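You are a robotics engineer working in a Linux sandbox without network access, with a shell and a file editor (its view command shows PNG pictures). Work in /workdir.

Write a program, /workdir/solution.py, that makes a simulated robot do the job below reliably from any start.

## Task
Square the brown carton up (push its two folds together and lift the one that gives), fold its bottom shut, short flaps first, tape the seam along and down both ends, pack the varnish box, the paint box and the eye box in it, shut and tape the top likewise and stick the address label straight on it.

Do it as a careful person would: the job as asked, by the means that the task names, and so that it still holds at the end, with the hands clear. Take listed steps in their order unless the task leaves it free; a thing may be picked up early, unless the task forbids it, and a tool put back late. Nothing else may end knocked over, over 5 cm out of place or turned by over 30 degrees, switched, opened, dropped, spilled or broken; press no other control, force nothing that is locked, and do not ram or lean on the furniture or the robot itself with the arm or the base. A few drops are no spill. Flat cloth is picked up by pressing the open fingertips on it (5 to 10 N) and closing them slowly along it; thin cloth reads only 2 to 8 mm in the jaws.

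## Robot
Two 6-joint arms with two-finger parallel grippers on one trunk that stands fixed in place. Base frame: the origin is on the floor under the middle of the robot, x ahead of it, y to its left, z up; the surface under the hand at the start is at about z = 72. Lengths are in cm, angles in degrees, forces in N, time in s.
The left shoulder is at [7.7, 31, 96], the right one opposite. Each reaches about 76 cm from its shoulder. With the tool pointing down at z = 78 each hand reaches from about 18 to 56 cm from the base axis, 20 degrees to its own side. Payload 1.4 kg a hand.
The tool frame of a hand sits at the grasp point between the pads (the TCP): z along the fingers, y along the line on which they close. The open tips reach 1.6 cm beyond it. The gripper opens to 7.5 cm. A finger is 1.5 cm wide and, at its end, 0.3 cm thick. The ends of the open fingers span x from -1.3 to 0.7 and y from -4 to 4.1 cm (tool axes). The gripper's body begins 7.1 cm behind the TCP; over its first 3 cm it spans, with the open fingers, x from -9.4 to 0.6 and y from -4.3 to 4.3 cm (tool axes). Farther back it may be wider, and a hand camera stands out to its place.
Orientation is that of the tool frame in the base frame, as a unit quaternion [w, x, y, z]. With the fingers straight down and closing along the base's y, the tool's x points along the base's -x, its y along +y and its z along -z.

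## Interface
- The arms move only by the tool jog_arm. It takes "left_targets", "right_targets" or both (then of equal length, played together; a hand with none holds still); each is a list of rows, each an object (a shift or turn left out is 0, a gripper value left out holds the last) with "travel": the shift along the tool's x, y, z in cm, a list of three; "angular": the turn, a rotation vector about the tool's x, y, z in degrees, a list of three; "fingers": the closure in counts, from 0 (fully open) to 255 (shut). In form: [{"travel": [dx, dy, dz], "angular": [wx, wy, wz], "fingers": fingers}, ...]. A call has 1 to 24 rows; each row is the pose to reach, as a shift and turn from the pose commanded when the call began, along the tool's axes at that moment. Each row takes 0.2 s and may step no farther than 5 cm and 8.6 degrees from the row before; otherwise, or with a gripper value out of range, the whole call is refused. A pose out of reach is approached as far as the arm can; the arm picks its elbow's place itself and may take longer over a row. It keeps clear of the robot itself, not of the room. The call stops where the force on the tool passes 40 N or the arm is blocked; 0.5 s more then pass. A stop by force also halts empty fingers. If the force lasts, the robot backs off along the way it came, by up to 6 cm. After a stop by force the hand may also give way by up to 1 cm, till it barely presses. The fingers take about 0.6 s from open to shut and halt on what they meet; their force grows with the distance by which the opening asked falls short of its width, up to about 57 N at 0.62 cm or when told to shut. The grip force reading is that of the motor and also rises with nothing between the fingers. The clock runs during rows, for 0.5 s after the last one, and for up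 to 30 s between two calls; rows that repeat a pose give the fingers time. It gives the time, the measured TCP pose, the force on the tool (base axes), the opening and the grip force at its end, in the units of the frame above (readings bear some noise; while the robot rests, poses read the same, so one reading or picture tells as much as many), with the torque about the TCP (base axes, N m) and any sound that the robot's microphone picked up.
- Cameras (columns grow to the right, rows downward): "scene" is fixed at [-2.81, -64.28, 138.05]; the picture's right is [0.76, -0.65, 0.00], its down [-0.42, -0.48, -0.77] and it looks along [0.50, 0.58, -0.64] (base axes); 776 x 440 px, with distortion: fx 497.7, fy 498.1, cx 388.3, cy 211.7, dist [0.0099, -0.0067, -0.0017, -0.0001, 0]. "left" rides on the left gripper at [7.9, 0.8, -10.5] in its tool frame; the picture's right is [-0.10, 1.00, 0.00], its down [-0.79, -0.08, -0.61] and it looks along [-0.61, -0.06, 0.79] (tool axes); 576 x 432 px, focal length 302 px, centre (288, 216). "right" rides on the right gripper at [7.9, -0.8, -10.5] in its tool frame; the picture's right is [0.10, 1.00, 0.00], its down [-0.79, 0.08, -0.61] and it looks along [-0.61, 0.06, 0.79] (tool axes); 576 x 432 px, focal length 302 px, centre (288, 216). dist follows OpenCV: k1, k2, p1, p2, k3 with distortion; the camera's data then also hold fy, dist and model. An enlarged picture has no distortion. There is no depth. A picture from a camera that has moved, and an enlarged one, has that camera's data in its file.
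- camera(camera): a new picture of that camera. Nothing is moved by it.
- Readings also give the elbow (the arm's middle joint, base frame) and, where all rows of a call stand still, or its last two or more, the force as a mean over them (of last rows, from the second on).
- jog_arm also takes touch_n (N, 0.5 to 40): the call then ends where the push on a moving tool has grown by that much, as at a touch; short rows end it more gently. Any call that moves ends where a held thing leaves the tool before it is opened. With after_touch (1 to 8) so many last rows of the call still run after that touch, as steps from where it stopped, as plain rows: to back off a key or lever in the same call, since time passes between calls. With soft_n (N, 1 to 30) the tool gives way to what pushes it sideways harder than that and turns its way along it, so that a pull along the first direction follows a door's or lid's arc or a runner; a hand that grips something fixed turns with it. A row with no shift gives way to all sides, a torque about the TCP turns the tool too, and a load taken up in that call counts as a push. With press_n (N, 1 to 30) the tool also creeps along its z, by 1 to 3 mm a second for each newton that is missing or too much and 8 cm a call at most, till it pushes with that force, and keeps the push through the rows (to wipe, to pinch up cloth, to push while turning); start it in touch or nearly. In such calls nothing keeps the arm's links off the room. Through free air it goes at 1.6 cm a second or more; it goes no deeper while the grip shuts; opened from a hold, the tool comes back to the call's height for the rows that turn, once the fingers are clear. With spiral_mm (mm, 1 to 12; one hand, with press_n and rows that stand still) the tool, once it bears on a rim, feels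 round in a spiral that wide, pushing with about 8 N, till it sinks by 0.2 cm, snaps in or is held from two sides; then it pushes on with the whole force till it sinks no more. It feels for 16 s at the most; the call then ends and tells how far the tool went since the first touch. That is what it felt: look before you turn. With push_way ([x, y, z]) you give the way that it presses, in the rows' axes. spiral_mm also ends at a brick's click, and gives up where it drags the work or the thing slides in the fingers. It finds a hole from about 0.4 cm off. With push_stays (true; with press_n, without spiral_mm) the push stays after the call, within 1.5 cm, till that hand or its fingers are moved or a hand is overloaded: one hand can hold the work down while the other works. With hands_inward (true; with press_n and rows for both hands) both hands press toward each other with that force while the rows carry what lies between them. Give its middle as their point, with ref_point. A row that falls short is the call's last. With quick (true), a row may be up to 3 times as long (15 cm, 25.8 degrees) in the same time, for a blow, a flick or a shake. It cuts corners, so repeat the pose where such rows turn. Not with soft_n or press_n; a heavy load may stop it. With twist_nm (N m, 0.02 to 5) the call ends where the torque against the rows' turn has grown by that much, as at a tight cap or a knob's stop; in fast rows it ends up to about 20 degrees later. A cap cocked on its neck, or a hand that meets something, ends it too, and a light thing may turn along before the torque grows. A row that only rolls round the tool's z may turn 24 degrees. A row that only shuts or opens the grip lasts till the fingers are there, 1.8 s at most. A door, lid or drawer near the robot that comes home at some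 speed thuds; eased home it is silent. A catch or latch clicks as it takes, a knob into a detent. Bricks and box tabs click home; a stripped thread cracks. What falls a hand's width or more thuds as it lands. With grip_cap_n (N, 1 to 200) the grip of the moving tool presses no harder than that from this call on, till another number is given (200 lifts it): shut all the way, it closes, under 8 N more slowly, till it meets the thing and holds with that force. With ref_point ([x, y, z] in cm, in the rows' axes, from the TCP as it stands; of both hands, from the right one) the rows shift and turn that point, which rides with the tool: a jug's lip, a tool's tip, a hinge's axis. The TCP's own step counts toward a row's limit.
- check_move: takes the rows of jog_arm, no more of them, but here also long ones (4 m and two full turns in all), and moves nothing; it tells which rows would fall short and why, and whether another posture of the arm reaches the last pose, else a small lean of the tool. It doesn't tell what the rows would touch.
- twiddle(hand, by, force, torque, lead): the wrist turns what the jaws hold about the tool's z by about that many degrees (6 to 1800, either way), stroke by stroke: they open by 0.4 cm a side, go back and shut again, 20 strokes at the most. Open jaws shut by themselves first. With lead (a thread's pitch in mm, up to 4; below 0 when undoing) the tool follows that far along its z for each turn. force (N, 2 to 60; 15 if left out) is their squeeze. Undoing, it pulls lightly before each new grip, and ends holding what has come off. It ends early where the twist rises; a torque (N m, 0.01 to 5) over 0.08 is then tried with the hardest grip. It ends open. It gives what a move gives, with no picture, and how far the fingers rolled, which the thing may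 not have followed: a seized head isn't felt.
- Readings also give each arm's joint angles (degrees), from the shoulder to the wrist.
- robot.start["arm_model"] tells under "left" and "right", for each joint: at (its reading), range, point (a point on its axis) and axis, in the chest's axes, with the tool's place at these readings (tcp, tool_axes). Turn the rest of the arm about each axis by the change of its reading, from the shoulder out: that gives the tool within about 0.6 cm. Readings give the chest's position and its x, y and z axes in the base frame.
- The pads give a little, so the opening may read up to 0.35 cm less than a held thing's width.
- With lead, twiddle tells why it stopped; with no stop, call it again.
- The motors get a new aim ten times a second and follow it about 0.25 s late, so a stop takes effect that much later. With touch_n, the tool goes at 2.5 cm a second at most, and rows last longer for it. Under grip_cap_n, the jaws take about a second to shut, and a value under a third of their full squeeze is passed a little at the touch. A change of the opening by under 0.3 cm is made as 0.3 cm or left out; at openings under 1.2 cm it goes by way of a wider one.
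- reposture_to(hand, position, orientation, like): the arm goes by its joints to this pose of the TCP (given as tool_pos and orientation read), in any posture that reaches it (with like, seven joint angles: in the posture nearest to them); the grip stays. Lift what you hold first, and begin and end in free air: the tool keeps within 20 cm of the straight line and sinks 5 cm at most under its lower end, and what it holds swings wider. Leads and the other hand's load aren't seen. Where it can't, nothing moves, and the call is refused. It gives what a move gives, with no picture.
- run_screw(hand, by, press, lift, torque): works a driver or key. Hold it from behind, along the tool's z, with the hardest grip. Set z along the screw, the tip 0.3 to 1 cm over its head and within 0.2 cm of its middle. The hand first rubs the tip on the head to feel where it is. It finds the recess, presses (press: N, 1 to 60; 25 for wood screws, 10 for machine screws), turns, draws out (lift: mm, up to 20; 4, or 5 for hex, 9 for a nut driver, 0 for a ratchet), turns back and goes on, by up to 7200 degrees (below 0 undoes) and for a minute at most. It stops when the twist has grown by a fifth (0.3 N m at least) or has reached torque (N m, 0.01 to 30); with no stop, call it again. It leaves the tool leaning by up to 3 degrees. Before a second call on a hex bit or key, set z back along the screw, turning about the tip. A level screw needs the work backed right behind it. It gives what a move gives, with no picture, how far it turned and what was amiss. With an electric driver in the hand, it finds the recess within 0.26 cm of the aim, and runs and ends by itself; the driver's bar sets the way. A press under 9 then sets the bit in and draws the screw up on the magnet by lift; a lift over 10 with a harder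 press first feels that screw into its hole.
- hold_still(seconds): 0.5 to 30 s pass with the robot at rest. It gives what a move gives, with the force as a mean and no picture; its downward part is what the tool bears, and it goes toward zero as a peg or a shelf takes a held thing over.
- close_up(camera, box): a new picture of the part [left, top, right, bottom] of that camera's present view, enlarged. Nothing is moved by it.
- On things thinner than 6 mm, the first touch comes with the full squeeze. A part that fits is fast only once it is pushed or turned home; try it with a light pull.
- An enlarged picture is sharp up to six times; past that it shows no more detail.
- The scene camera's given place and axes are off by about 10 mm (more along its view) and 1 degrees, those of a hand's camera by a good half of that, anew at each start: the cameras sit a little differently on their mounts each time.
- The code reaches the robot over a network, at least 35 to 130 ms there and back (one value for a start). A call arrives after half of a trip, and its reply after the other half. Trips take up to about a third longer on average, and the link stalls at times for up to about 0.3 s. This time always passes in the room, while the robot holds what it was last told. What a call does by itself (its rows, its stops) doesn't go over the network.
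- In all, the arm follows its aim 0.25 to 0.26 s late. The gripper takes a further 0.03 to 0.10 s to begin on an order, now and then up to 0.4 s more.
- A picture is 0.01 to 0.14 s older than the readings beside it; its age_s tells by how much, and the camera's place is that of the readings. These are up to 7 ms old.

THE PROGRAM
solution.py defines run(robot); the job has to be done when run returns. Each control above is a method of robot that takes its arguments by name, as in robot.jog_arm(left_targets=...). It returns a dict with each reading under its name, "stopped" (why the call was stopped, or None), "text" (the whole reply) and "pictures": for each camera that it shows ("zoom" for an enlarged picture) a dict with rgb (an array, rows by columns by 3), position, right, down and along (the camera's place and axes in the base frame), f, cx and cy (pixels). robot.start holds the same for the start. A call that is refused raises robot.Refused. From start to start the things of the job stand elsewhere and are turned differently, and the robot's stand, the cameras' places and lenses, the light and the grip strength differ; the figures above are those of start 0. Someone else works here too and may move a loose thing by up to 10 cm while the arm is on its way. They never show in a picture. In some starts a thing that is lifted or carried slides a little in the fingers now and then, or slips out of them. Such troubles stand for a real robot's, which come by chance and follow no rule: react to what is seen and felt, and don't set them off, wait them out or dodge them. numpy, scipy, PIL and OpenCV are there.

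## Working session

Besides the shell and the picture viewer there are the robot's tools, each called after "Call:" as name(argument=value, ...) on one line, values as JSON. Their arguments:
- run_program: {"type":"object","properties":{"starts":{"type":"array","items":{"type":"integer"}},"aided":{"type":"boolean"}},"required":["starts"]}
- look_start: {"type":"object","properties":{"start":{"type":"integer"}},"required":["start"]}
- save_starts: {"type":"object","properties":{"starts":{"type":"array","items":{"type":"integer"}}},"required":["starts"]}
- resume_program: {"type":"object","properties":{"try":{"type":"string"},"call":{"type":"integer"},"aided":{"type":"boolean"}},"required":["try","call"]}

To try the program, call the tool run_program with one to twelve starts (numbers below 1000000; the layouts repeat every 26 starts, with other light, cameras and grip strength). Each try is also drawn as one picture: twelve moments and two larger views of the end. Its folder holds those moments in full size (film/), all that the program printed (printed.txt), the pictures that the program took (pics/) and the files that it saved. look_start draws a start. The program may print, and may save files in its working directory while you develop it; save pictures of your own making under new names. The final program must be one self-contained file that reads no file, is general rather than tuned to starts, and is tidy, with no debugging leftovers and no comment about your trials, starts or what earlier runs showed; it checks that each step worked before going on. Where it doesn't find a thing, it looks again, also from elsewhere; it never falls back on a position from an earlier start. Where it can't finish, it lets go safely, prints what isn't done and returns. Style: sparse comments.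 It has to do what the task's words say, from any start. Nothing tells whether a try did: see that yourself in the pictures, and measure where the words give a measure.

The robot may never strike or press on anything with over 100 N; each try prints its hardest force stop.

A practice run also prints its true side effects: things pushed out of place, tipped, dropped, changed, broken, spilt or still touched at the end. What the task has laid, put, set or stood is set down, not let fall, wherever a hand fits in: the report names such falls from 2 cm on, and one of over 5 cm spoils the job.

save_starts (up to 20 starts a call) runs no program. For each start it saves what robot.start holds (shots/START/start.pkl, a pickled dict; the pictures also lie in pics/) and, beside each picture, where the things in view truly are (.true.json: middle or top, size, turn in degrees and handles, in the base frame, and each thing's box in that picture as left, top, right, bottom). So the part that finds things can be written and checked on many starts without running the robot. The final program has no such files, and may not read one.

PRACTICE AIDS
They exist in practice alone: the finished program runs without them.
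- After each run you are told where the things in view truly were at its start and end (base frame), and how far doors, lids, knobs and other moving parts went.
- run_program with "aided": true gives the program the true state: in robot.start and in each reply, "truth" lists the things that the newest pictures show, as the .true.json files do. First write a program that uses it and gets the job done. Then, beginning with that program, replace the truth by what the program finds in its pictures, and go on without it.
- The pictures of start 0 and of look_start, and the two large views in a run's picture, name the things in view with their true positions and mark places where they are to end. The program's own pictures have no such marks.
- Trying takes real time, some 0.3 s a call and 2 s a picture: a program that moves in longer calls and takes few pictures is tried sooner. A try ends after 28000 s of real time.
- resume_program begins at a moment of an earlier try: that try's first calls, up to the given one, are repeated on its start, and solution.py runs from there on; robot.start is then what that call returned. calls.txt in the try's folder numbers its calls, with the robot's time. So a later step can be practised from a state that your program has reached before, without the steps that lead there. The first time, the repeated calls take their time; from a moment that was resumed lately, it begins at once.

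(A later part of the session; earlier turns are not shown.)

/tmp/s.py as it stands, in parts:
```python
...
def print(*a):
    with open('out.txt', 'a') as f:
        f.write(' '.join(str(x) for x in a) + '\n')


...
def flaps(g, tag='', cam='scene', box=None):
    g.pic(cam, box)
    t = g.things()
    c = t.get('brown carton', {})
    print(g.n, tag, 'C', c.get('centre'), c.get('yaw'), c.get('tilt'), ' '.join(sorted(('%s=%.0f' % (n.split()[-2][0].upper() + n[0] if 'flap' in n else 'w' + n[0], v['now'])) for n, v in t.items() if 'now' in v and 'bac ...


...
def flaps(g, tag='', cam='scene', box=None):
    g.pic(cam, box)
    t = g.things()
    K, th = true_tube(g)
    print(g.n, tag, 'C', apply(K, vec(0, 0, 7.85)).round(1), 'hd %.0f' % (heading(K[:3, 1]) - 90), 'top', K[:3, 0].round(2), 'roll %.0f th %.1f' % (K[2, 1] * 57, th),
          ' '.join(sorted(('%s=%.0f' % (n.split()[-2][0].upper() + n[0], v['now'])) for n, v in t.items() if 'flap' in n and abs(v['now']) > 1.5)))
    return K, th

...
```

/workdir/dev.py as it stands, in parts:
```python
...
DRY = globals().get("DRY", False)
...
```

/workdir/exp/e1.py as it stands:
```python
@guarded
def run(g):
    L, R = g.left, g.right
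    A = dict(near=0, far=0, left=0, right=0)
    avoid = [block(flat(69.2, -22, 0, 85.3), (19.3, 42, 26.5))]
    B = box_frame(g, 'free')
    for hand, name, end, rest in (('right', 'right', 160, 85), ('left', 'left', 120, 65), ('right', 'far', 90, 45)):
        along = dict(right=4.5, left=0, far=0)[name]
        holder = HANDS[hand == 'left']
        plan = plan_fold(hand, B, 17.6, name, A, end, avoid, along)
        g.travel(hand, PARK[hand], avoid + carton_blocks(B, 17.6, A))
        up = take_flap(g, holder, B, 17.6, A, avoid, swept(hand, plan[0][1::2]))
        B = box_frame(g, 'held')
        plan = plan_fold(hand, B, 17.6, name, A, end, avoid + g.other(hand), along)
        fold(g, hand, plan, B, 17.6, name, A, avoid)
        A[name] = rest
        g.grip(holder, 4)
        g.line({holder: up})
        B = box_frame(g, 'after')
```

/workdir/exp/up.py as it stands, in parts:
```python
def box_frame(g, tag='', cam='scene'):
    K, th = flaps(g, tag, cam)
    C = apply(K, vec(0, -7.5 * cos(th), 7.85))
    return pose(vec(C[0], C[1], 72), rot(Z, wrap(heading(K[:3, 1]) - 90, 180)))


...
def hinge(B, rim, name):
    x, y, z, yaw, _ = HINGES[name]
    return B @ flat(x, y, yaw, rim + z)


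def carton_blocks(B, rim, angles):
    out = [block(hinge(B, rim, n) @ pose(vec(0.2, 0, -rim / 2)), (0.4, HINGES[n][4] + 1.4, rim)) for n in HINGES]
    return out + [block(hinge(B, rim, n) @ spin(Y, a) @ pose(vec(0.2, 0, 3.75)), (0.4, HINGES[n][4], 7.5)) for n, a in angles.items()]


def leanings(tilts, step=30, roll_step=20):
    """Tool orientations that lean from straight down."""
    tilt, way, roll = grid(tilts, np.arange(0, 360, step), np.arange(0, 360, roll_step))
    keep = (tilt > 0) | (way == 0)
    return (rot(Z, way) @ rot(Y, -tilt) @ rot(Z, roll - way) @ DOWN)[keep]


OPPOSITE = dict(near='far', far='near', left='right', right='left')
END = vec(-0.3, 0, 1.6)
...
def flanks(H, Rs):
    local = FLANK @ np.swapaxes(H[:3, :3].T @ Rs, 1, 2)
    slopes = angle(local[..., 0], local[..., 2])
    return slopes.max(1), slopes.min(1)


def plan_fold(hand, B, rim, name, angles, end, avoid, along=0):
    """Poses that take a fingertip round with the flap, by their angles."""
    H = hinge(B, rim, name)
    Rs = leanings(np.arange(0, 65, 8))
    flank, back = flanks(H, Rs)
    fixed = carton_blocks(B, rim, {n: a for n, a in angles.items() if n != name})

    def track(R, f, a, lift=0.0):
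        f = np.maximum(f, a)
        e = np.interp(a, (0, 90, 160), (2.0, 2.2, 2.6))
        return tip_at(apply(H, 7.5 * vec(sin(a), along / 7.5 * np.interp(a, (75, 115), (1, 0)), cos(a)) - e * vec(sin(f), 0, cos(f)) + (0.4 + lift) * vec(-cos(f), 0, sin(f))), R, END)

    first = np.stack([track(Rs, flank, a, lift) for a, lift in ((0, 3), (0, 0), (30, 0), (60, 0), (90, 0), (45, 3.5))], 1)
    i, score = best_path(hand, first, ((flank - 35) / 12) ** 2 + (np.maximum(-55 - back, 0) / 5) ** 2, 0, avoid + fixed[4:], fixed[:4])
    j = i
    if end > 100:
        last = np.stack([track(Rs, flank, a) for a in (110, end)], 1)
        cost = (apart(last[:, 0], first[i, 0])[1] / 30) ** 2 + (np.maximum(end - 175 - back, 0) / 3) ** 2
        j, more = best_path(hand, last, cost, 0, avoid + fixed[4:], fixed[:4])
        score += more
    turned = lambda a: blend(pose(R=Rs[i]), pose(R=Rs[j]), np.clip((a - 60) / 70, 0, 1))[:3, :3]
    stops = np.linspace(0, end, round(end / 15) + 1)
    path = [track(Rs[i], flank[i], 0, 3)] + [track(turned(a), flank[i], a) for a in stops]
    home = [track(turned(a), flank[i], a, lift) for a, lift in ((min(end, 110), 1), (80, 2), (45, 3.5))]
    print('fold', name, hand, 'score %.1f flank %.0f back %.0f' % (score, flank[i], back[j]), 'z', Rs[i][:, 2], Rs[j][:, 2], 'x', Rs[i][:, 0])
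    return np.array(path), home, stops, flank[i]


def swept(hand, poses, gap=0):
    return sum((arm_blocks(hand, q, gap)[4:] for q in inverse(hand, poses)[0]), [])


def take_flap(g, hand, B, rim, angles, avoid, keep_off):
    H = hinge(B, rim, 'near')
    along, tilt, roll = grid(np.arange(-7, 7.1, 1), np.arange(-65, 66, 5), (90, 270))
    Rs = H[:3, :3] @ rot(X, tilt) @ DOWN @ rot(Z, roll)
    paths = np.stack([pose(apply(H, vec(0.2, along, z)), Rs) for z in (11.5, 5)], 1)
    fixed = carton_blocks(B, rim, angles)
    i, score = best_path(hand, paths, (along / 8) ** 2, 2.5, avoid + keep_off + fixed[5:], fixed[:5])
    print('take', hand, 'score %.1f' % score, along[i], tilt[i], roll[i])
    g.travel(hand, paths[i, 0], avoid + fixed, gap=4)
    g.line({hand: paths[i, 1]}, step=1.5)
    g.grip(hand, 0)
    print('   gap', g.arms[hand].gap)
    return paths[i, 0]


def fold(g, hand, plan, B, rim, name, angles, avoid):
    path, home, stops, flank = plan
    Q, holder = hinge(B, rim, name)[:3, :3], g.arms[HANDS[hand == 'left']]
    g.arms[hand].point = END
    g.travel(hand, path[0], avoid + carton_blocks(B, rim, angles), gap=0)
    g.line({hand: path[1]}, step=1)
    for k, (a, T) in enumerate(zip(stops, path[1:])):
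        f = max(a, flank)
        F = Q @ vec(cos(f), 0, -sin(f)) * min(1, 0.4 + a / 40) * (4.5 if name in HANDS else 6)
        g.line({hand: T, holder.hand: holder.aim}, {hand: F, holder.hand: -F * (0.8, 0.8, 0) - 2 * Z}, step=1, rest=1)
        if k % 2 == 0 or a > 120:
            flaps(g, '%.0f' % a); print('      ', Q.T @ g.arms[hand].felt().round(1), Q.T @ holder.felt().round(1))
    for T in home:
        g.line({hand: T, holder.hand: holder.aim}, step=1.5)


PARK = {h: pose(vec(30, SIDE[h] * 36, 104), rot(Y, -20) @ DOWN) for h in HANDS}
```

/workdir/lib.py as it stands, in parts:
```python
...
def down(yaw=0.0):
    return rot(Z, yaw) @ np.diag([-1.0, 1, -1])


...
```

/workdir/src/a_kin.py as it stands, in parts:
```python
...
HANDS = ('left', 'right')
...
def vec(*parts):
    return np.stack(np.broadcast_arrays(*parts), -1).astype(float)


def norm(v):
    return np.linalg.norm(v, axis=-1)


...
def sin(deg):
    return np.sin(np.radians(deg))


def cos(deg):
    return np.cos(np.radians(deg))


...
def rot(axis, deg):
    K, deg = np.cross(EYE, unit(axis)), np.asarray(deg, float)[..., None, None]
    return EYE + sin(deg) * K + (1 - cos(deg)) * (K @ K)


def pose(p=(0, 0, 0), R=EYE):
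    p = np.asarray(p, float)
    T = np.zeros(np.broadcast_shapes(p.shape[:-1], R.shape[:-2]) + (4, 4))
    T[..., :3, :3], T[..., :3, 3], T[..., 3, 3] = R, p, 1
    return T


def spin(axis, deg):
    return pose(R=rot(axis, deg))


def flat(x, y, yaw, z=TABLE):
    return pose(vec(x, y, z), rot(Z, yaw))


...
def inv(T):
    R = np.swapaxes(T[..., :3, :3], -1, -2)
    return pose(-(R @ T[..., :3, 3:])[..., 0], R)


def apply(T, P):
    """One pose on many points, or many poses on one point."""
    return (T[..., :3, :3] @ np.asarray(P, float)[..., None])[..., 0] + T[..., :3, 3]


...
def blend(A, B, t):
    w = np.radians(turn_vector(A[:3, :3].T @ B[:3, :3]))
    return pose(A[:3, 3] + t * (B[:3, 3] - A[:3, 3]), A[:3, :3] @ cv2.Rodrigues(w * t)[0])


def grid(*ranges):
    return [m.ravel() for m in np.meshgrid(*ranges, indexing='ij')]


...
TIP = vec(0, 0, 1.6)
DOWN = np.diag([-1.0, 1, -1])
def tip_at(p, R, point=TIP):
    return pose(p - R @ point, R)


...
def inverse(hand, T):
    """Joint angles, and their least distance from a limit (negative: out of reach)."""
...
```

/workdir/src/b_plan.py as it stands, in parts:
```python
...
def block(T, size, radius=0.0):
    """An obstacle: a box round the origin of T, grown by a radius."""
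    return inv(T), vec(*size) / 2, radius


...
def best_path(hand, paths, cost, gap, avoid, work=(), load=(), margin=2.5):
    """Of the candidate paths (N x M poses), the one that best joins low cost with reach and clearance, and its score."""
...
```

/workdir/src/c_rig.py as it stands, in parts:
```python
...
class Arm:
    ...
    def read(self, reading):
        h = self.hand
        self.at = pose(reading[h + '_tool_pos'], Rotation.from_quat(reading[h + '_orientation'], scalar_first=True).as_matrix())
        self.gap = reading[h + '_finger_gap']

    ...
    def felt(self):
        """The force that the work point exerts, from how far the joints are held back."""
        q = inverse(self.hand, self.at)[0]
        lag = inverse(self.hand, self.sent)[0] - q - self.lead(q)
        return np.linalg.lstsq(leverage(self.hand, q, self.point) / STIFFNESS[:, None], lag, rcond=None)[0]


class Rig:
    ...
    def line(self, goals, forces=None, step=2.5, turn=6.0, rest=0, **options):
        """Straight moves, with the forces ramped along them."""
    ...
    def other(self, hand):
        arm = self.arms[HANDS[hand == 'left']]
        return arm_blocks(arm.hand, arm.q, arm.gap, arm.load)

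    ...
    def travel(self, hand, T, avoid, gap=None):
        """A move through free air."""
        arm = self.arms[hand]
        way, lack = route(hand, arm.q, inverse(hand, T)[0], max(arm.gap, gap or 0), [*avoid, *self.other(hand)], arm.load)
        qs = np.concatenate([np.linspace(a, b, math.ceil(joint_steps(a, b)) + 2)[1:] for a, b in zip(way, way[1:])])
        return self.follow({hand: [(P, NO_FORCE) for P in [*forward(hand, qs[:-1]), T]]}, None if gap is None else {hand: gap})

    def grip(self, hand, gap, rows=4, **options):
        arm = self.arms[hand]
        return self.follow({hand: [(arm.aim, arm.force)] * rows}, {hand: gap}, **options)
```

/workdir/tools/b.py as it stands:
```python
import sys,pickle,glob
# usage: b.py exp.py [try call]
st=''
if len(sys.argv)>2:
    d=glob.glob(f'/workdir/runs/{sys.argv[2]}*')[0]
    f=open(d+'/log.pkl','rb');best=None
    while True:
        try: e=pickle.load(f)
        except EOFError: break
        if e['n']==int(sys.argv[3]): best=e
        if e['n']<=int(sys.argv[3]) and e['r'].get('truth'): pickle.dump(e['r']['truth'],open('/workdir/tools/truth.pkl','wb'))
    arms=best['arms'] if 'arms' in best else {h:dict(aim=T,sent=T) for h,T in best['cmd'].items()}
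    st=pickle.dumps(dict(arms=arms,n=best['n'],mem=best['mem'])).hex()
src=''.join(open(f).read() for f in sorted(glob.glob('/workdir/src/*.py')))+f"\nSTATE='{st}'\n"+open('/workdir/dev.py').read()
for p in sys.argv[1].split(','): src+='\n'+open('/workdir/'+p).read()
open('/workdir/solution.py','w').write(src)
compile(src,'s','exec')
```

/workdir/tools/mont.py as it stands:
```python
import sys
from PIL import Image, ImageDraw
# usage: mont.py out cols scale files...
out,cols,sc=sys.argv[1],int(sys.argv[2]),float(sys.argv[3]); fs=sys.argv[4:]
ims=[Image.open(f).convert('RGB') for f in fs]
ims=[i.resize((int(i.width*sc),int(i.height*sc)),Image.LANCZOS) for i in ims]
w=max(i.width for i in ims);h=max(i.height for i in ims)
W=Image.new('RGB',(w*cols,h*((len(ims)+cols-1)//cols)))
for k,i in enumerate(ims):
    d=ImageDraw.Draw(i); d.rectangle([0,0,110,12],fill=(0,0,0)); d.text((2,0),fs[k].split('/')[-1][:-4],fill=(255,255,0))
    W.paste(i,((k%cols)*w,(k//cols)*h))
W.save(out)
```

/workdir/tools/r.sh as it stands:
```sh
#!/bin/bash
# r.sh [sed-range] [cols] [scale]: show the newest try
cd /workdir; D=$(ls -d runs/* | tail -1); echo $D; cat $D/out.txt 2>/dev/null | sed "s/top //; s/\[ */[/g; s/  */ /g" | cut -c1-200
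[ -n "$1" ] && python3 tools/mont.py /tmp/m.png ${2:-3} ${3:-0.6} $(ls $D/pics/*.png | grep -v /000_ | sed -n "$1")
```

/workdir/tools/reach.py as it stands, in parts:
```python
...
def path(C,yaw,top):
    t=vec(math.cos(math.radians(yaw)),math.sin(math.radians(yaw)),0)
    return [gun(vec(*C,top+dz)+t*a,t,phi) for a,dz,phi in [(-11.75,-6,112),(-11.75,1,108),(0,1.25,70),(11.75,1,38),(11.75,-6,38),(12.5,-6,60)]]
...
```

```bash
cd /workdir && tools/r.sh
```

```text
runs/039_start30
67 free C [39.9 -15.6 84.6] hd -12 [0. -0. -1.] roll -0 th 91.3 
fold right right score 4.3 flank 35 back -18 z [-0.07 0.12 -0.99] [0. 0.14 -0.99] x [-0.5 -0.86 -0.07]
take left score 11.3 7.0 -45 90
 gap 0.24
72 held C [40.2 -15.8 84.6] hd -14 [0. -0. -1.] roll 0 th 83.0 Bf=-2 Bl=-2
fold right right score 4.8 flank 36 back -18 z [-0.07 0.12 -0.99] [0. 0.14 -0.99] x [-0.5 -0.86 -0.07]
76 0 C [40.2 -15.8 84.6] hd -14 [0. -0. -1.] roll 0 th 83.0 Bf=-2 Bl=-2 Br=2
 [0.68 0.17 0.1 ] [-0.58 0.27 -1.3 ]
79 29 C [40.2 -15.8 84.6] hd -14 [0. -0. -1.] roll -0 th 91.9 Bf=-2 Br=28
 [2.6 -0.07 -2.4 ] [-2.16 0.38 -1.2 ]
82 58 C [40.4 -15.7 84.6] hd -14 [-0. 0. -1.] roll -0 th 97.9 Bf=-2 Br=33 Tb=2
 [4.87 0.71 -6. ] [-1.33 0.39 -1.3 ]
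85 87 C [40.6 -15.4 84.6] hd -14 [0. -0. -1.] roll -0 th 96.8 Bf=-3 Br=40 Tb=3
 [5.65 0.91 -8.8 ] [-0.17 0.27 -1.8 ]
88 116 C [40.8 -15.3 84.6] hd -13 [-0. 0. -1.] roll 0 th 96.0 Bf=-3 Br=43 Tb=4 Tf=-2
 [2.96 -1.11 -14.9 ] [1.04 0.37 -2. ]
90 131 C [41. -15.3 84.6] hd -13 [-0. 0. -1.] roll 0 th 95.7 Bf=-3 Br=41 Tb=6 Tf=-4
 [0.8 -2.38 -20.5 ] [1.87 0.78 -1.7 ]
92 145 C [41.3 -15.3 84.6] hd -12 [-0. 0. -1.] roll 0 th 94.8 Bf=-3 Br=39 Tb=9 Tf=-7
 [-1.16 -3.18 -23.9 ] [2.57 1.27 -1.5 ]
94 160 C [41.7 -15.2 84.5] hd -12 [-0. 0. -1.] roll 0 th 94.3 Bf=-4 Br=37 Tb=13 Tf=-10
 [-2.81 -4.01 -25.5 ] [3.3 2.07 -1.1 ]
100 after C [40.9 -15. 84.6] hd -12 [-0. 0. -1.] roll 0 th 89.8 Br=21
fold left left score 9.1 flank 8 back -36 z [0.2 -0.35 -0.91] [0.26 -0.46 -0.85] x [-0.73 0.57 -0.38]
take right score 0.1 -2.0 45 270
 gap 0.24
105 held C [41. -15.1 84.7] hd -13 [0. -0. -1.] roll 0 th 83.3 Bf=-3 Br=21
fold left left score 9.6 flank 7 back -36 z [0.2 -0.35 -0.91] [0.26 -0.46 -0.85] x [-0.73 0.57 -0.38]
109 0 C [41. -15.1 84.7] hd -13 [0. -0. -1.] roll -0 th 81.4 Bf=-3 Br=21
 [0.73 -0.04 0. ] [-1.09 -0.15 -1.5 ]
112 30 C [41. -15.1 84.6] hd -13 [-0. 0. -1.] roll 0 th 65.1 Bb=-7 Bf=-3 Bl=5 Br=21
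 [2.01 -0.26 -0.8 ] [-2.74 -0.11 -1.4 ]
115 60 C [41. -15.1 84.6] hd -13 [0. 0. -1.] roll 0 th 61.8 Bb=-7 Bf=-3 Bl=11 Br=19
 [2.17 -0.53 -2.8 ] [-1.53 -0.04 -1.5 ]
118 90 C [40.9 -15.1 84.6] hd -13 [0. 0. -1.] roll 0 th 58.8 Bb=-7 Bf=-3 Bl=11 Br=17
 [2.46 0.45 -6.4 ] [0.1 0.02 -1.8 ]
121 120 C [40.9 -15.1 84.6] hd -13 [0. 0. -1.] roll 0 th 58.8 Bb=-7 Bf=-3 Bl=10 Br=17
 [2.21 2.45 -11.8 ] [1.96 -0.07 -1.6 ]
127 after C [41. -15.1 84.6] hd -13 [0. 0. -1.] roll 0 th 70.0 Bb=-3 Br=16
fold far right score 0.6 flank 30 back -2 z [0.35 0.2 -0.91] [0.35 0.2 -0.91] x [-0.44 -0.83 -0.35]
take left score 9.0 7.0 -65 90
 gap 0.0
132 held C [39.8 -16. 84.6] hd -9 [0. -0. -1.] roll -0 th 70.1 Bb=-3 Bl=2 Br=16
fold far right score 0.8 flank 27 back -3 z [0.2 0.35 -0.91] [0.2 0.35 -0.91] x [0.21 -0.93 -0.31]
137 0 C [39.5 -16.2 84.6] hd -11 [-0. -0. -1.] roll -0 th 72.2 Bb=-2 Br=16 Tb=2
 [1.18 -0.41 -1.3 ] [-1.3 -1.33 -3.9 ]
140 30 C [35.7 -17.2 84.6] hd -29 [0. 0. -1.] roll 0 th 90.1 Bb=3 Br=16
 [3.39 -0.25 -5.7 ] [-2.71 -1.36 -3.3 ]
143 60 C [35.5 -17.2 84.6] hd -30 [-0. 0. -1.] roll 0 th 90.6 Bb=3 Br=16
 [1.84 -1.31 -11.7 ] [-0.82 -1.76 -3.4 ]
146 90 C [35.4 -17.1 84.6] hd -30 [0. 0. -1.] roll 0 th 90.7 Bb=3 Br=16
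 [0.12 -1.91 -13.4 ] [1.12 -2.45 -3.6 ]
152 after C [34.5 -16.3 84.6] hd -26 [0. -0. -1.] roll -0 th 85.4 Br=16
```

```bash
cd /workdir && python3 - <<'EOF'
s=open('/workdir/exp/up.py').read()
s=s.replace("round(end / 15) + 1)","round(end / 5) + 1)")
a=s.index("    for k, (a, T) in enumerate");b=s.index("    for T in home:")
s=s[:a]+'''    arm, k, n = g.arms[hand], 0, 3.0 if name in HANDS else 4.0
    tips = apply(path[1:], END)
    for _ in range(24):
        to = min(k + 3, len(stops) - 1)
        f = max(stops[to] - 5, flank)
        F = Q @ vec(cos(f), 0, -sin(f)) * n
        g.line({hand: path[1 + to], holder.hand: holder.aim}, {hand: F, holder.hand: -F * (0.8, 0.8, 0) - 2 * Z}, step=1, rest=1)
        now = int(norm(tips - arm.tip).argmin())
        flaps(g, '%.0f/%.0f n=%.1f' % (stops[now], stops[to], n)); print('      ', Q.T @ arm.felt().round(1), apply(inv(hinge(B, rim, name)), arm.tip))
        n = np.clip(n + 0.6 * (to - now - 0.5), 2, 10)
        k = to if DRY else now
        if k >= len(stops) - 2 or (n >= 10 and to - now > 2):
            break
'''+s[b:]
s=s.replace("""    paths = np.stack([pose(apply(H, vec(0.2, along, z)), Rs) for z in (11.5, 5)], 1)
""","""    paths = np.stack([pose(apply(H, vec(0.2, along, z)), Rs) for z in (11.5, 5)], 1)
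    paths = np.concatenate([paths, H @ spin(Y, -22) @ inv(H) @ paths[:, 1:]], 1)
""")
s=s.replace("""    return paths[i, 0]
""","""    return paths[i]
""")
s=s.replace("[4:] for q in inverse(hand, poses)[0]","[4:] for q in inverse(hand, poses[::3])[0]")
open('/workdir/exp/up.py','w').write(s)
s=open('/workdir/exp/e1.py').read()
s=s.replace("right=4.5","right=0").replace("        B = box_frame(g, 'held')\n","        g.line({holder: up[2]}, {holder: -3 * Z}, step=0.7, turn=4)\n        B = box_frame(g, 'held')\n").replace("        g.grip(holder, 4)\n        g.line({holder: up})","        g.line({holder: up[1]}, step=0.7, turn=4)\n        g.grip(holder, 4)\n        g.line({holder: up[0]})")
s=s.replace(", ('left', 'left', 120, 65), ('right', 'far', 90, 45))",",)")
open('/workdir/exp/e1.py','w').write(s)
s=open('/workdir/exp/up.py').read()
s=s.replace("    C = apply(K, vec(0, -7.5 * cos(th), 7.85))","    C = apply(K, vec(0, 0, 7.85))")
open('/workdir/exp/up.py','w').write(s)
EOF
python3 tools/b.py exp/up.py,exp/e1.py 033_start30 66 && time python3 tools/dry.py 30 v | grep -v "^ \|^[0-9]"
```

```text
fold right right score 1.5 flank 33 back -10 z [ 0.    0.14 -0.99] [ 0.  0. -1.] x [-0.17 -0.98 -0.14]
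take left score 8.4 7.0 -40 90
fold right right score 1.5 flank 33 back -10 z [ 0.    0.14 -0.99] [ 0.  0. -1.] x [-0.17 -0.98 -0.14]
calls 38 rows 132
real	0m0.936s
user	0m1.152s
sys	0m0.076s
```

Call:
resume_program(try="033_start30", call=66, aided=true)

```text
start 30: the program ran to its end; ended at 103 s after 42 calls; force stops 0; side effects: none; picture: runs/040_start30/film.png
truly, at the start (base frame, cm): brown carton middle [38.8, -14.5, 72.2], turned -90.0 degrees; varnish box middle [31.3, 28.8, 74.1], turned 90.0 degrees; brown carton inside top [34.3, -14.5, 79.8], turned -90.0 degrees; paint box middle [27.0, 3.2, 73.6], turned -145.0 degrees; eye box middle [27.3, 19.8, 73.4], turned -170.0 degrees; address label middle [50.3, 12.0, 79.5], turned -90.0 degrees; brown carton left wall middle [38.8, -11.5, 72.8], turned to 2.0 degrees (shut 90.0, open 0.0); brown carton left bottom flap middle [30.3, -11.5, 72.8], turned to 0.0 degrees (shut 90.0, open 0.0); brown carton front bottom flap middle [29.9, -14.5, 72.2], turned to 0.0 degrees (shut 90.0, open 0.0); brown carton left top flap middle [47.3, -11.5, 72.8], turned to 0.0 degrees (shut 90.0, open 0.0); brown carton front top flap middle [47.7, -14.5, 72.2], turned to 0.0 degrees (shut 90.0, open 0.0); label feeder middle [52.9, 12.0, 75.7], turned -90.0 degrees; brown carton back wall middle [38.8, -29.5, 73.1], turned to 178.0 degrees (shut 90.0, open 0.0); brown carton back bottom flap middle [29.9, -29.5, 73.1], turned to 0.0 degrees (shut 90.0, open 0.0); brown carton back top flap middle [47.7, -29.5, 73.1], turned to 0.0 degrees (shut 90.0, open 0.0); brown carton right wall middle [38.8, -32.5, 72.4], turned to 2.0 degrees (shut 90.0, open 0.0)
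truly, at the end (base frame, cm): brown carton middle [32.8, -14.0, 84.6], turned -104.0 degrees; varnish box middle [31.3, 28.8, 74.1], turned 90.0 degrees; brown carton inside top [40.2, -15.8, 89.1], turned -104.0 degrees; paint box middle [27.8, 0.9, 73.6], turned -155.0 degrees; eye box middle [27.3, 19.8, 73.4], turned -170.0 degrees; address label middle [50.3, 12.0, 79.5], turned -90.0 degrees; brown carton right bottom flap middle [37.9, -25.2, 93.0], turned to 13.3 degrees (shut 90.0, open 0.0); brown carton front bottom flap middle [32.4, -13.9, 93.5], turned to -5.2 degrees (shut 90.0, open 0.0); brown carton left bottom flap middle [42.8, -5.3, 93.1], turned to -0.1 degrees (shut 90.0, open 0.0); brown carton right wall middle [37.7, -26.1, 84.6], turned to 90.6 degrees (shut 90.0, open 0.0); brown carton back bottom flap middle [47.8, -17.5, 93.5], turned to -1.3 degrees (shut 90.0, open 0.0); brown carton left wall middle [42.8, -5.3, 84.6], turned to 90.6 degrees (shut 90.0, open 0.0); brown carton back wall middle [47.7, -17.4, 84.6], turned to 89.4 degrees (shut 90.0, open 0.0); brown carton right top flap middle [37.7, -26.2, 76.2], turned to -1.4 degrees (shut 90.0, open 0.0); brown carton front top flap middle [33.0, -14.1, 75.8], turned to 4.1 degrees (shut 90.0, open 0.0); brown carton back top flap middle [47.7, -17.4, 75.8], turned to 1.0 degrees (shut 90.0, open 0.0)
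truly, parts that move: brown carton left wall turns from 90 (shut) to 0 (open) degrees: 2 at the start, 2 to 135 on the way, 90.6 at the end; brown carton left bottom flap turns from 90 (shut) to 0 (open) degrees: 0 at the start, -0.1 to 0 on the way, -0.1 at the end; brown carton front bottom flap turns from 90 (shut) to 0 (open) degrees: 0 at the start, -20.9 to 0.8 on the way, -5.2 at the end; brown carton left top flap turns from 90 (shut) to 0 (open) degrees: 0 at the start, 0 to 0 on the way, 0 at the end; brown carton front top flap turns from 90 (shut) to 0 (open) degrees: 0 at the start, -1.4 to 16.6 on the way, 4.1 at the end; brown carton back wall turns from 90 (shut) to 0 (open) degrees: 178 at the start, 45 to 178 on the way, 89.4 at the end; brown carton back bottom flap turns from 90 (shut) to 0 (open) degrees: 0 at the start, -1.3 to 0 on the way, -1.3 at the end; brown carton back top flap turns from 90 (shut) to 0 (open) degrees: 0 at the start, 0 to 1 on the way, 1 at the end
```

```bash
cd /workdir && tools/r.sh
```

```text
runs/040_start30
67 free C [39.9 -15.6 84.6] hd -12 [0. -0. -1.] roll -0 th 91.3 
fold right right score 1.5 flank 33 back -10 z [0. 0.14 -0.99] [0. 0. -1.] x [-0.17 -0.98 -0.14]
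take left score 8.4 7.0 -40 90
 gap 0.24
73 held C [39.1 -16.2 86.3] hd -15 [0.25 -0.07 -0.97] roll 0 th 82.2 Bf=-5
fold right right score 2.3 flank 33 back -3 z [0. 0.14 -0.99] [-0.07 -0.12 -0.99] x [-0.17 -0.98 -0.14]
77 20/15 n=3.0 C [39.3 -16.2 86. ] hd -15 [0.21 -0.06 -0.98] roll -0 th 106.9 Bf=-8 Br=5 Tf=2
 [1.07 -0.12 -2.5 ] [1.42 -0.45 5.95]
79 35/35 n=2.1 C [39.4 -16.2 85.8] hd -15 [0.18 -0.04 -0.98] roll 0 th 117.3 Bf=-10 Br=8 Tf=4
 [0.67 -0.54 -4.3 ] [3.39 -0.29 5.27]
81 45/50 n=2.0 C [39.5 -16.2 85.5] hd -15 [0.15 -0.04 -0.99] roll 0 th 118.5 Bf=-12 Br=16 Tf=7
 [0.53 -0.79 -6.6 ] [4.39 -0.22 4.76]
83 60/60 n=2.3 C [39.7 -16.2 85.8] hd -14 [0.18 -0.04 -0.98] roll 0 th 126.0 Bf=-11 Br=18
 [0.22 -0.04 -1.9 ] [4.91 -0.17 3.07]
85 70/75 n=2.0 C [39.6 -16.1 85.7] hd -14 [0.16 -0.04 -0.99] roll 0 th 132.0 Bf=-12 Br=19 Tf=3
 [0.08 -0.29 -4.5 ] [5.15 -0.34 2.3 ]
87 75/85 n=2.3 C [39.6 -16.1 85.5] hd -14 [0.14 -0.03 -0.99] roll -0 th 135.0 Bf=-13 Br=20 Tf=7 Tr=-3
 [-0.35 -0.61 -7.4 ] [5.35 -0.49 1.88]
89 75/90 n=3.2 C [39.7 -16. 85.4] hd -14 [0.12 -0.03 -0.99] roll 0 th 135.0 Bf=-14 Br=21 Tf=8 Tr=-4
 [-0.64 -0.69 -9.7 ] [5.48 -0.72 1.73]
91 80/90 n=4.7 C [39.7 -16. 85.3] hd -14 [0.11 -0.03 -0.99] roll -0 th 135.0 Bf=-16 Br=22 Tf=9 Tr=-4
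 [-0.47 -0.54 -10. ] [5.58 -0.86 1.51]
93 80/95 n=5.6 C [39.7 -15.9 85.1] hd -14 [0.09 -0.02 -1. ] roll -0 th 135.0 Bf=-17 Br=24 Tf=11 Tr=-6
 [-1.17 -0.63 -12.3 ] [5.63 -0.99 1.35]
95 85/95 n=7.1 C [39.7 -15.8 85. ] hd -14 [0.08 -0.02 -1. ] roll 0 th 135.0 Bf=-18 Br=25 Tf=12 Tr=-6
 [-1.25 -0.34 -12.4 ] [5.81 -1.15 1.11]
97 85/100 n=8.0 C [39.7 -15.8 84.7] hd -13 [0.05 -0.01 -1. ] roll -0 th 135.0 Bf=-19 Br=27 Tf=15 Tr=-9
 [-2.27 -0.41 -13.4 ] [5.93 -1.33 0.69]
99 90/100 n=9.5 C [39.7 -15.7 84.6] hd -13 [0.03 -0.01 -1. ] roll 0 th 135.0 Bf=-21 Br=28 Tf=16 Tr=-10
 [-2.38 -0.03 -13.3 ] [6.05 -1.43 0.41]
101 90/105 n=10.0 C [39.7 -15.7 84.5] hd -13 [0.03 -0.01 -1. ] roll -0 th 135.0 Bf=-21 Br=29 Tf=17 Tr=-10
 [-3.44 -0.32 -15.2 ] [5.86 -1.59 0.3 ]
108 after C [40.2 -15.8 84.6] hd -14 [0. -0. -1.] roll -0 th 90.6 Bf=-5 Br=13 Tf=4
```

```bash
cd /workdir
python3 - <<'EOF'
s=open('/workdir/exp/up.py').read()
s=s.replace("((flank - 35) / 12) ** 2","((flank - 52) / 10) ** 2")
a=s.index("def take_flap");b=s.index("def fold(")
s=s[:a]+'''def plan_back(hand, B, rim, name, angles, avoid):
    G = hinge(B, rim, name)
    Rs = leanings(np.arange(0, 73, 8))
    z = -0.3 if angles[name] < 20 else -1.8
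    paths = np.stack([tip_at(apply(G, vec(-d, 0, z)), Rs, END) for d in (3.5, 0.4)], 1)
    j, score = best_path(hand, paths, (np.maximum(flanks(G, Rs)[0] + 12, 0) / 5) ** 2, 0, avoid, carton_blocks(B, rim, angles))
    print('back', name, hand, 'score %.1f' % score, Rs[j][:, 2], Rs[j][:, 0])
    return paths[j]


'''+s[b:]
s=s.replace("-F * (0.8, 0.8, 0) - 2 * Z","-Q[:, 0] * max(F @ Q[:, 0] - 1, 0)")
s=s.replace("np.clip(n + 0.6 * (to - now - 0.5), 2, 10)","np.clip(n + 0.6 * (to - now - 0.5), 3.5, 10)").replace("3.0 if name in HANDS else 4.0","4.0 if name in HANDS else 5.0")
s=s.replace("    for T in home:\n        g.line({hand: T, holder.hand: holder.aim}, step=1.5)","    for T in home:\n        g.line({hand: T, holder.hand: holder.aim}, step=1.2)")
s=s.replace("((min(end, 110), 1), (80, 2), (45, 3.5))","((min(end, 100), 0.5), (75, 1), (45, 3.5))")
s=s.replace("flaps(g, '%.0f/%.0f n=%.1f' % (stops[now], stops[to], n)); print(","_ % 2 or flaps(g, '%.0f/%.0f n=%.1f' % (stops[now], stops[to], n)); _ % 2 or print(")
open('/workdir/exp/up.py','w').write(s)
EOF
cat > exp/e1.py <<'EOF'
@guarded
def run(g):
    L, R = g.left, g.right
    A = dict(near=0, far=0, left=0, right=0)
    avoid = [block(flat(69.2, -22, 0, 85.3), (19.3, 42, 26.5))]
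    B = box_frame(g, 'free')
    for hand, name, end, rest in (('right', 'right', 120, 65), ('left', 'left', 120, 65), ('right', 'far', 90, 45)):
        holder = HANDS[hand == 'left']
        plan = plan_fold(hand, B, 17.6, name, A, end, avoid)
        back = plan_back(holder, B, 17.6, OPPOSITE[name], A, avoid + swept(hand, plan[0][1::2]))
        g.travel(hand, PARK[hand], avoid + carton_blocks(B, 17.6, A))
        g.arms[holder].point = END
        g.travel(holder, back[0], avoid + carton_blocks(B, 17.6, A), gap=0)
        g.line({holder: back[1]}, step=1)
        fold(g, hand, plan, B, 17.6, name, A, avoid)
        A[name] = rest
        g.line({holder: back[0]})
        B = box_frame(g, 'after')
EOF
python3 tools/b.py exp/up.py,exp/e1.py 033_start30 66 && time python3 tools/dry.py 30 v | grep -v "^ \|^[0-9]"
```

```text
fold right right score 2.6 flank 41 back -10 z [ 0.  0. -1.] [ 0.  0. -1.] x [-0.17 -0.98  0.  ]
back left left score 0.0 [-0.   -0.95 -0.31] [ 0.94  0.11 -0.33]
fold left left score 17.5 flank 18 back -44 z [-0.   -0.41 -0.91] [-0.   -0.53 -0.85] x [ 0.17  0.9  -0.4 ]
back right right score 0.0 [ 0.    0.64 -0.77] [0.5  0.66 0.56]
fold far right score 2.3 flank 43 back -11 z [ 0.46 -0.26 -0.85] [ 0.46 -0.26 -0.85] x [-0.89 -0.07 -0.46]
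back near left score 6.9 [ 0.48 -0.82 -0.31] [0.88 0.45 0.17]
calls 69 rows 346
real	0m1.549s
user	0m2.133s
sys	0m0.081s
```

Call:
resume_program(try="033_start30", call=66, aided=true)

```text
start 30: the program ran to its end; ended at 159 s after 71 calls; force stops 0; side effects: order carton back bottom is still touched; picture: runs/041_start30/film.png
truly, at the start (base frame, cm): brown carton middle [38.8, -14.5, 72.2], turned -90.0 degrees; varnish box middle [31.3, 28.8, 74.1], turned 90.0 degrees; brown carton inside top [34.3, -14.5, 79.8], turned -90.0 degrees; paint box middle [27.0, 3.2, 73.6], turned -145.0 degrees; eye box middle [27.3, 19.8, 73.4], turned -170.0 degrees; address label middle [50.3, 12.0, 79.5], turned -90.0 degrees; brown carton left wall middle [38.8, -11.5, 72.8], turned to 2.0 degrees (shut 90.0, open 0.0); brown carton left bottom flap middle [30.3, -11.5, 72.8], turned to 0.0 degrees (shut 90.0, open 0.0); brown carton front bottom flap middle [29.9, -14.5, 72.2], turned to 0.0 degrees (shut 90.0, open 0.0); brown carton left top flap middle [47.3, -11.5, 72.8], turned to 0.0 degrees (shut 90.0, open 0.0); brown carton front top flap middle [47.7, -14.5, 72.2], turned to 0.0 degrees (shut 90.0, open 0.0); label feeder middle [52.9, 12.0, 75.7], turned -90.0 degrees; brown carton back wall middle [38.8, -29.5, 73.1], turned to 178.0 degrees (shut 90.0, open 0.0); brown carton back bottom flap middle [29.9, -29.5, 73.1], turned to 0.0 degrees (shut 90.0, open 0.0); brown carton back top flap middle [47.7, -29.5, 73.1], turned to 0.0 degrees (shut 90.0, open 0.0); brown carton right wall middle [38.8, -32.5, 72.4], turned to 2.0 degrees (shut 90.0, open 0.0)
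truly, at the end (base frame, cm): brown carton middle [32.2, -6.9, 84.6], turned -96.0 degrees; varnish box middle [31.3, 28.8, 74.1], turned 90.0 degrees; brown carton inside top [39.8, -7.7, 89.1], turned -96.0 degrees; paint box middle [27.8, 0.9, 73.6], turned -155.0 degrees; eye box middle [27.3, 19.8, 73.4], turned -170.0 degrees; address label middle [50.3, 12.0, 79.5], turned -90.0 degrees; brown carton front bottom flap middle [32.2, -6.9, 93.5], turned to -0.5 degrees (shut 90.0, open 0.0); brown carton back bottom flap middle [47.3, -9.0, 93.6], turned to 1.7 degrees (shut 90.0, open 0.0); brown carton left bottom flap middle [40.4, -0.7, 91.1], turned to 63.6 degrees (shut 90.0, open 0.0); brown carton right bottom flap middle [39.2, -15.3, 91.2], turned to 61.6 degrees (shut 90.0, open 0.0); brown carton front top flap middle [32.3, -7.0, 75.8], turned to 1.0 degrees (shut 90.0, open 0.0); brown carton back wall middle [47.5, -9.0, 84.7], turned to 92.1 degrees (shut 90.0, open 0.0); brown carton left wall middle [40.9, 2.6, 84.7], turned to 87.9 degrees (shut 90.0, open 0.0); brown carton right wall middle [38.8, -18.6, 84.7], turned to 87.9 degrees (shut 90.0, open 0.0); brown carton left top flap middle [41.0, 2.6, 76.2], turned to -0.1 degrees (shut 90.0, open 0.0); brown carton right top flap middle [38.8, -18.6, 76.2], turned to 0.1 degrees (shut 90.0, open 0.0)
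truly, parts that move: brown carton left wall turns from 90 (shut) to 0 (open) degrees: 2 at the start, 2 to 91.3 on the way, 87.9 at the end; brown carton left bottom flap turns from 90 (shut) to 0 (open) degrees: 0 at the start, -0.1 to 115.1 on the way, 63.6 at the end; brown carton front bottom flap turns from 90 (shut) to 0 (open) degrees: 0 at the start, -0.5 to 0.8 on the way, -0.5 at the end; brown carton left top flap turns from 90 (shut) to 0 (open) degrees: 0 at the start, -0.1 to 0 on the way, -0.1 at the end; brown carton front top flap turns from 90 (shut) to 0 (open) degrees: 0 at the start, -2.4 to 3.7 on the way, 1 at the end; brown carton back wall turns from 90 (shut) to 0 (open) degrees: 178 at the start, 88.7 to 178 on the way, 92.1 at the end; brown carton back bottom flap turns from 90 (shut) to 0 (open) degrees: 0 at the start, -0.1 to 5.8 on the way, 1.7 at the end; brown carton back top flap turns from 90 (shut) to 0 (open) degrees: 0 at the start, 0 to 1.5 on the way, 0.2 at the end
```

```bash
cd /workdir && tools/r.sh
```

```text
runs/041_start30
67 free C [39.9 -15.6 84.6] hd -12 [0. -0. -1.] roll -0 th 91.3 
fold right right score 2.6 flank 41 back -10 z [0. 0. -1.] [0. 0. -1.] x [-0.17 -0.98 0. ]
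back left left score 0.0 [-0. -0.95 -0.31] [0.94 0.11 -0.33]
75 15/15 n=4.0 C [40.1 -15.3 84.6] hd -11 [0. 0. -1.] roll 0 th 89.9 Br=16
 [2.65 0.04 -2.6 ] [0.56 -0.24 5.95]
78 45/45 n=3.5 C [40.2 -15.3 84.6] hd -11 [0. 0. -1.] roll 0 th 89.7 Br=46
 [2.73 0.15 -2.3 ] [3.4 -0.18 4.14]
81 75/75 n=3.5 C [40.2 -15.3 84.6] hd -11 [0. 0. -1.] roll 0 th 89.7 Br=74
 [1.43 0.5 -2.5 ] [4.85 -0.19 1.69]
84 105/105 n=3.5 C [40.2 -15.3 84.6] hd -11 [0. -0. -1.] roll 0 th 89.7 Br=105
 [0.19 0.55 -3. ] [4.78 -0.3 -0.98]
90 after C [39.9 -15. 84.6] hd -10 [-0. 0. -1.] roll 0 th 87.7 Br=62
fold left left score 16.1 flank 29 back -34 z [0.14 -0.24 -0.96] [-0. -0.41 -0.91] x [0.19 0.96 -0.21]
back right right score 0.0 [0.32 0.56 -0.77] [-0.26 0.83 0.49]
99 20/15 n=4.0 C [40.1 -14.7 84.6] hd -10 [0. 0. -1.] roll 0 th 87.1 Bl=17 Br=62
 [2.55 -0.08 -1.7 ] [1.09 0.09 5.66]
102 35/45 n=3.8 C [40. -14.9 84.6] hd -10 [-0. 0. -1.] roll -0 th 87.1 Bl=32 Br=62
 [4.32 -0.39 -2.7 ] [2.53 0.34 4.15]
105 55/55 n=5.6 C [40. -14.9 84.6] hd -10 [0. -0. -1.] roll -0 th 87.1 Bl=51 Br=62
 [4.6 -0.85 -3.6 ] [3.6 0.35 3.15]
108 75/90 n=4.4 C [40. -15. 84.6] hd -10 [-0. 0. -1.] roll -0 th 87.3 Bl=76 Br=62
 [2.61 0.13 -7.7 ] [4.34 0.37 1.53]
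111 75/90 n=7.4 C [40. -15. 84.6] hd -10 [0. -0. -1.] roll 0 th 87.3 Bl=78 Br=62
 [2.58 0.33 -10.4 ] [4.38 0.32 1.43]
114 100/95 n=9.8 C [39.9 -15. 84.6] hd -10 [0. -0. -1.] roll 0 th 87.4 Bl=114 Br=62
 [1.07 -0.94 -9.4 ] [4.27 0.25 -0.34]
120 after C [41.3 -7.9 84.6] hd -9 [-0. 0. -1.] roll 0 th 87.4 Bl=64 Br=62
fold far right score 2.5 flank 43 back -10 z [0.53 0. -0.85] [0.53 0. -0.85] x [-0.8 0.34 -0.5 ]
back near left score 11.9 [0.72 0.41 -0.56] [0.56 0.12 0.82]
128 5/15 n=5.0 C [41.7 -8.3 84.8] hd -10 [0.02 -0. -1. ] roll -0 th 90.0 Bb=6 Bl=64 Br=62
 [5.33 0.2 -3.4 ] [-1.01 0.03 6.67]
131 5/20 n=7.4 C [41.7 -8.3 84.8] hd -10 [0.02 -0. -1. ] roll -0 th 90.0 Bb=6 Bl=64 Br=62
 [7.99 -0.01 -5. ] [-0.82 0.11 6.64]
137 after C [39.9 -7.7 84.7] hd -6 [0.01 -0. -1. ] roll -0 th 87.9 Bb=2 Bl=64 Br=62
```

```bash
cd /workdir
cat >> exp/up.py <<'EOF'


def crimp(g, hand, B, rim, name, angles, avoid):
    """Pinch a folded flap against its wall."""
    H, arm = hinge(B, rim, name), g.arms[hand]
    lean, tilt, roll, along = grid(np.arange(-10, 21, 5), np.arange(-45, 46, 5), (90, 270), np.arange(-4, 4.1, 1))
    Rs = H[:3, :3] @ rot(Y, -lean) @ rot(X, tilt) @ DOWN @ rot(Z, roll)
    paths = np.stack([tip_at(apply(H, vec(x, along, z)), Rs) for x, z in ((1.5, 6), (1.8, 0), (2.2, -3.5), (0.9, -4.5))], 1)
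    fixed = carton_blocks(B, rim, {n: a for n, a in angles.items() if n != name})
    i, score = best_path(hand, paths, ((lean - 3) / 10) ** 2 + (tilt / 40) ** 2 + (along / 4) ** 2, 5, avoid + fixed[4:] + g.other(hand), fixed[:4])
    print('crimp', name, hand, 'score %.1f' % score, lean[i], tilt[i], roll[i], along[i])
    arm.point = TIP
    g.travel(hand, paths[i, 0], avoid + carton_blocks(B, rim, angles), gap=5.8)
    g.line({hand: paths[i, 1]}, {hand: -2 * Z}, step=1.5); flaps(g)
    g.line({hand: paths[i, 2]}, {hand: -3 * Z}, step=1, rest=1); flaps(g)
    for gap, t in ((4, 0.5), (3, 0.8), (2.2, 1), (1.4, 1)):
        g.line({hand: blend(paths[i, 2], paths[i, 3], t)}, {hand: -2 * Z}, gaps={hand: gap}, rest=2, grip_cap_n=10); flaps(g, gap); print('    gap', arm.gap, apply(inv(H), arm.tip))
    g.line({hand: paths[i, 2]}, gaps={hand: 5.5}, rest=2)
    g.line({hand: paths[i, 1]}, step=1.2)
    g.line({hand: paths[i, 0]})
EOF
cat > exp/e1.py <<'EOF'
@guarded
def run(g):
    L, R = g.left, g.right
    A = dict(near=0, far=0, left=62, right=62)
    avoid = [block(flat(69.2, -22, 0, 85.3), (19.3, 42, 26.5))]
    B = box_frame(g, 'free')
    for h in HANDS:
        g.travel(h, PARK[h], avoid + carton_blocks(B, 17.6, A))
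    for h in HANDS:
        crimp(g, h, B, 17.6, h, A, avoid)
        A[h] = 85
        g.travel(h, PARK[h], avoid + carton_blocks(B, 17.6, A))
        B = box_frame(g, 'after')
    for hand, name, end, rest in (('right', 'far', 90, 45), ('left', 'near', 90, 45)):
        holder = HANDS[hand == 'left']
        plan = plan_fold(hand, B, 17.6, name, A, end, avoid)
        back = plan_back(holder, B, 17.6, OPPOSITE[name], A, avoid + swept(hand, plan[0][1::2]))
        g.travel(hand, PARK[hand], avoid + carton_blocks(B, 17.6, A))
        g.arms[holder].point = END
        g.travel(holder, back[0], avoid + carton_blocks(B, 17.6, A), gap=0)
        g.line({holder: back[1]}, step=1)
        fold(g, hand, plan, B, 17.6, name, A, avoid)
        A[name] = rest
        g.line({holder: back[0]})
        B = box_frame(g, 'after')
EOF
python3 tools/b.py exp/up.py,exp/e1.py 041_start30 120 && time python3 tools/dry.py 30 v | grep -v "^ \|^[0-9]"
```

```text
crimp left left score 2.6 10 10 270 -3.0
crimp right right score 2.6 10 -10 90 3.0
fold far right score 2.5 flank 43 back -10 z [ 0.53  0.   -0.85] [ 0.53  0.   -0.85] x [-0.8   0.34 -0.5 ]
back near left score 11.9 [ 0.72  0.41 -0.56] [0.56 0.12 0.82]
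fold near left score 5.7 flank 33 back -6 z [-0.32 -0.56 -0.77] [-0.32 -0.56 -0.77] x [ 0.38  0.66 -0.64]
back far right score 19.0 [ 0.    0.74 -0.67] [-0.17 -0.66 -0.73]
calls 80 rows 341
real	0m2.549s
user	0m3.928s
sys	0m0.150s
```

Call:
resume_program(try="041_start30", call=120, aided=true)

```text
start 30: the program ran to its end; ended at 239 s after 78 calls; force stops 0; side effects: order carton back bottom is still touched; order carton front bottom is still touched; picture: runs/042_start30/film.png
truly, at the start (base frame, cm): brown carton middle [38.8, -14.5, 72.2], turned -90.0 degrees; varnish box middle [31.3, 28.8, 74.1], turned 90.0 degrees; brown carton inside top [34.3, -14.5, 79.8], turned -90.0 degrees; paint box middle [27.0, 3.2, 73.6], turned -145.0 degrees; eye box middle [27.3, 19.8, 73.4], turned -170.0 degrees; address label middle [50.3, 12.0, 79.5], turned -90.0 degrees; brown carton left wall middle [38.8, -11.5, 72.8], turned to 2.0 degrees (shut 90.0, open 0.0); brown carton left bottom flap middle [30.3, -11.5, 72.8], turned to 0.0 degrees (shut 90.0, open 0.0); brown carton front bottom flap middle [29.9, -14.5, 72.2], turned to 0.0 degrees (shut 90.0, open 0.0); brown carton left top flap middle [47.3, -11.5, 72.8], turned to 0.0 degrees (shut 90.0, open 0.0); brown carton front top flap middle [47.7, -14.5, 72.2], turned to 0.0 degrees (shut 90.0, open 0.0); label feeder middle [52.9, 12.0, 75.7], turned -90.0 degrees; brown carton back wall middle [38.8, -29.5, 73.1], turned to 178.0 degrees (shut 90.0, open 0.0); brown carton back bottom flap middle [29.9, -29.5, 73.1], turned to 0.0 degrees (shut 90.0, open 0.0); brown carton back top flap middle [47.7, -29.5, 73.1], turned to 0.0 degrees (shut 90.0, open 0.0);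 brown carton right wall middle [38.8, -32.5, 72.4], turned to 2.0 degrees (shut 90.0, open 0.0)
truly, at the end (base frame, cm): brown carton middle [34.2, -4.9, 84.7], turned -98.0 degrees; varnish box middle [31.3, 28.8, 74.1], turned 90.0 degrees; brown carton inside top [41.9, -6.0, 89.1], turned -98.0 degrees; paint box middle [27.8, 0.9, 73.6], turned -155.0 degrees; eye box middle [27.3, 19.8, 73.4], turned -170.0 degrees; address label middle [50.3, 12.0, 79.5], turned -90.0 degrees; brown carton back bottom flap middle [49.6, -7.4, 93.4], turned to -1.8 degrees (shut 90.0, open 0.0); brown carton front bottom flap middle [34.5, -4.9, 93.6], turned to 2.3 degrees (shut 90.0, open 0.0); brown carton back wall middle [49.4, -7.4, 84.5], turned to 91.5 degrees (shut 90.0, open 0.0); brown carton left bottom flap middle [42.8, 0.7, 89.1], turned to 93.2 degrees (shut 90.0, open 0.0); brown carton right bottom flap middle [41.0, -13.4, 91.1], turned to 61.7 degrees (shut 90.0, open 0.0); brown carton right wall middle [40.3, -16.7, 84.6], turned to 88.5 degrees (shut 90.0, open 0.0); brown carton left wall middle [43.3, 4.4, 84.6], turned to 88.5 degrees (shut 90.0, open 0.0); brown carton front top flap middle [34.0, -4.9, 75.9], turned to -1.2 degrees (shut 90.0, open 0.0); brown carton right top flap middle [40.2, -16.7, 76.1], turned to 0.1 degrees (shut 90.0, open 0.0); brown carton left top flap middle [43.2, 4.4, 76.1], turned to -0.1 degrees (shut 90.0, open 0.0)
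truly, parts that move: brown carton left wall turns from 90 (shut) to 0 (open) degrees: 2 at the start, 2 to 92.5 on the way, 88.5 at the end; brown carton left bottom flap turns from 90 (shut) to 0 (open) degrees: 0 at the start, -0.1 to 167.9 on the way, 93.2 at the end; brown carton front bottom flap turns from 90 (shut) to 0 (open) degrees: 0 at the start, -0.5 to 8.5 on the way, 2.3 at the end; brown carton left top flap turns from 90 (shut) to 0 (open) degrees: 0 at the start, -0.1 to 0 on the way, -0.1 at the end; brown carton front top flap turns from 90 (shut) to 0 (open) degrees: 0 at the start, -12.2 to 3.6 on the way, -1.2 at the end; brown carton back wall turns from 90 (shut) to 0 (open) degrees: 178 at the start, 87.5 to 178 on the way, 91.5 at the end; brown carton back bottom flap turns from 90 (shut) to 0 (open) degrees: 0 at the start, -1.8 to 10.8 on the way, -1.8 at the end; brown carton back top flap turns from 90 (shut) to 0 (open) degrees: 0 at the start, -2.2 to 13.4 on the way, 10.4 at the end
```

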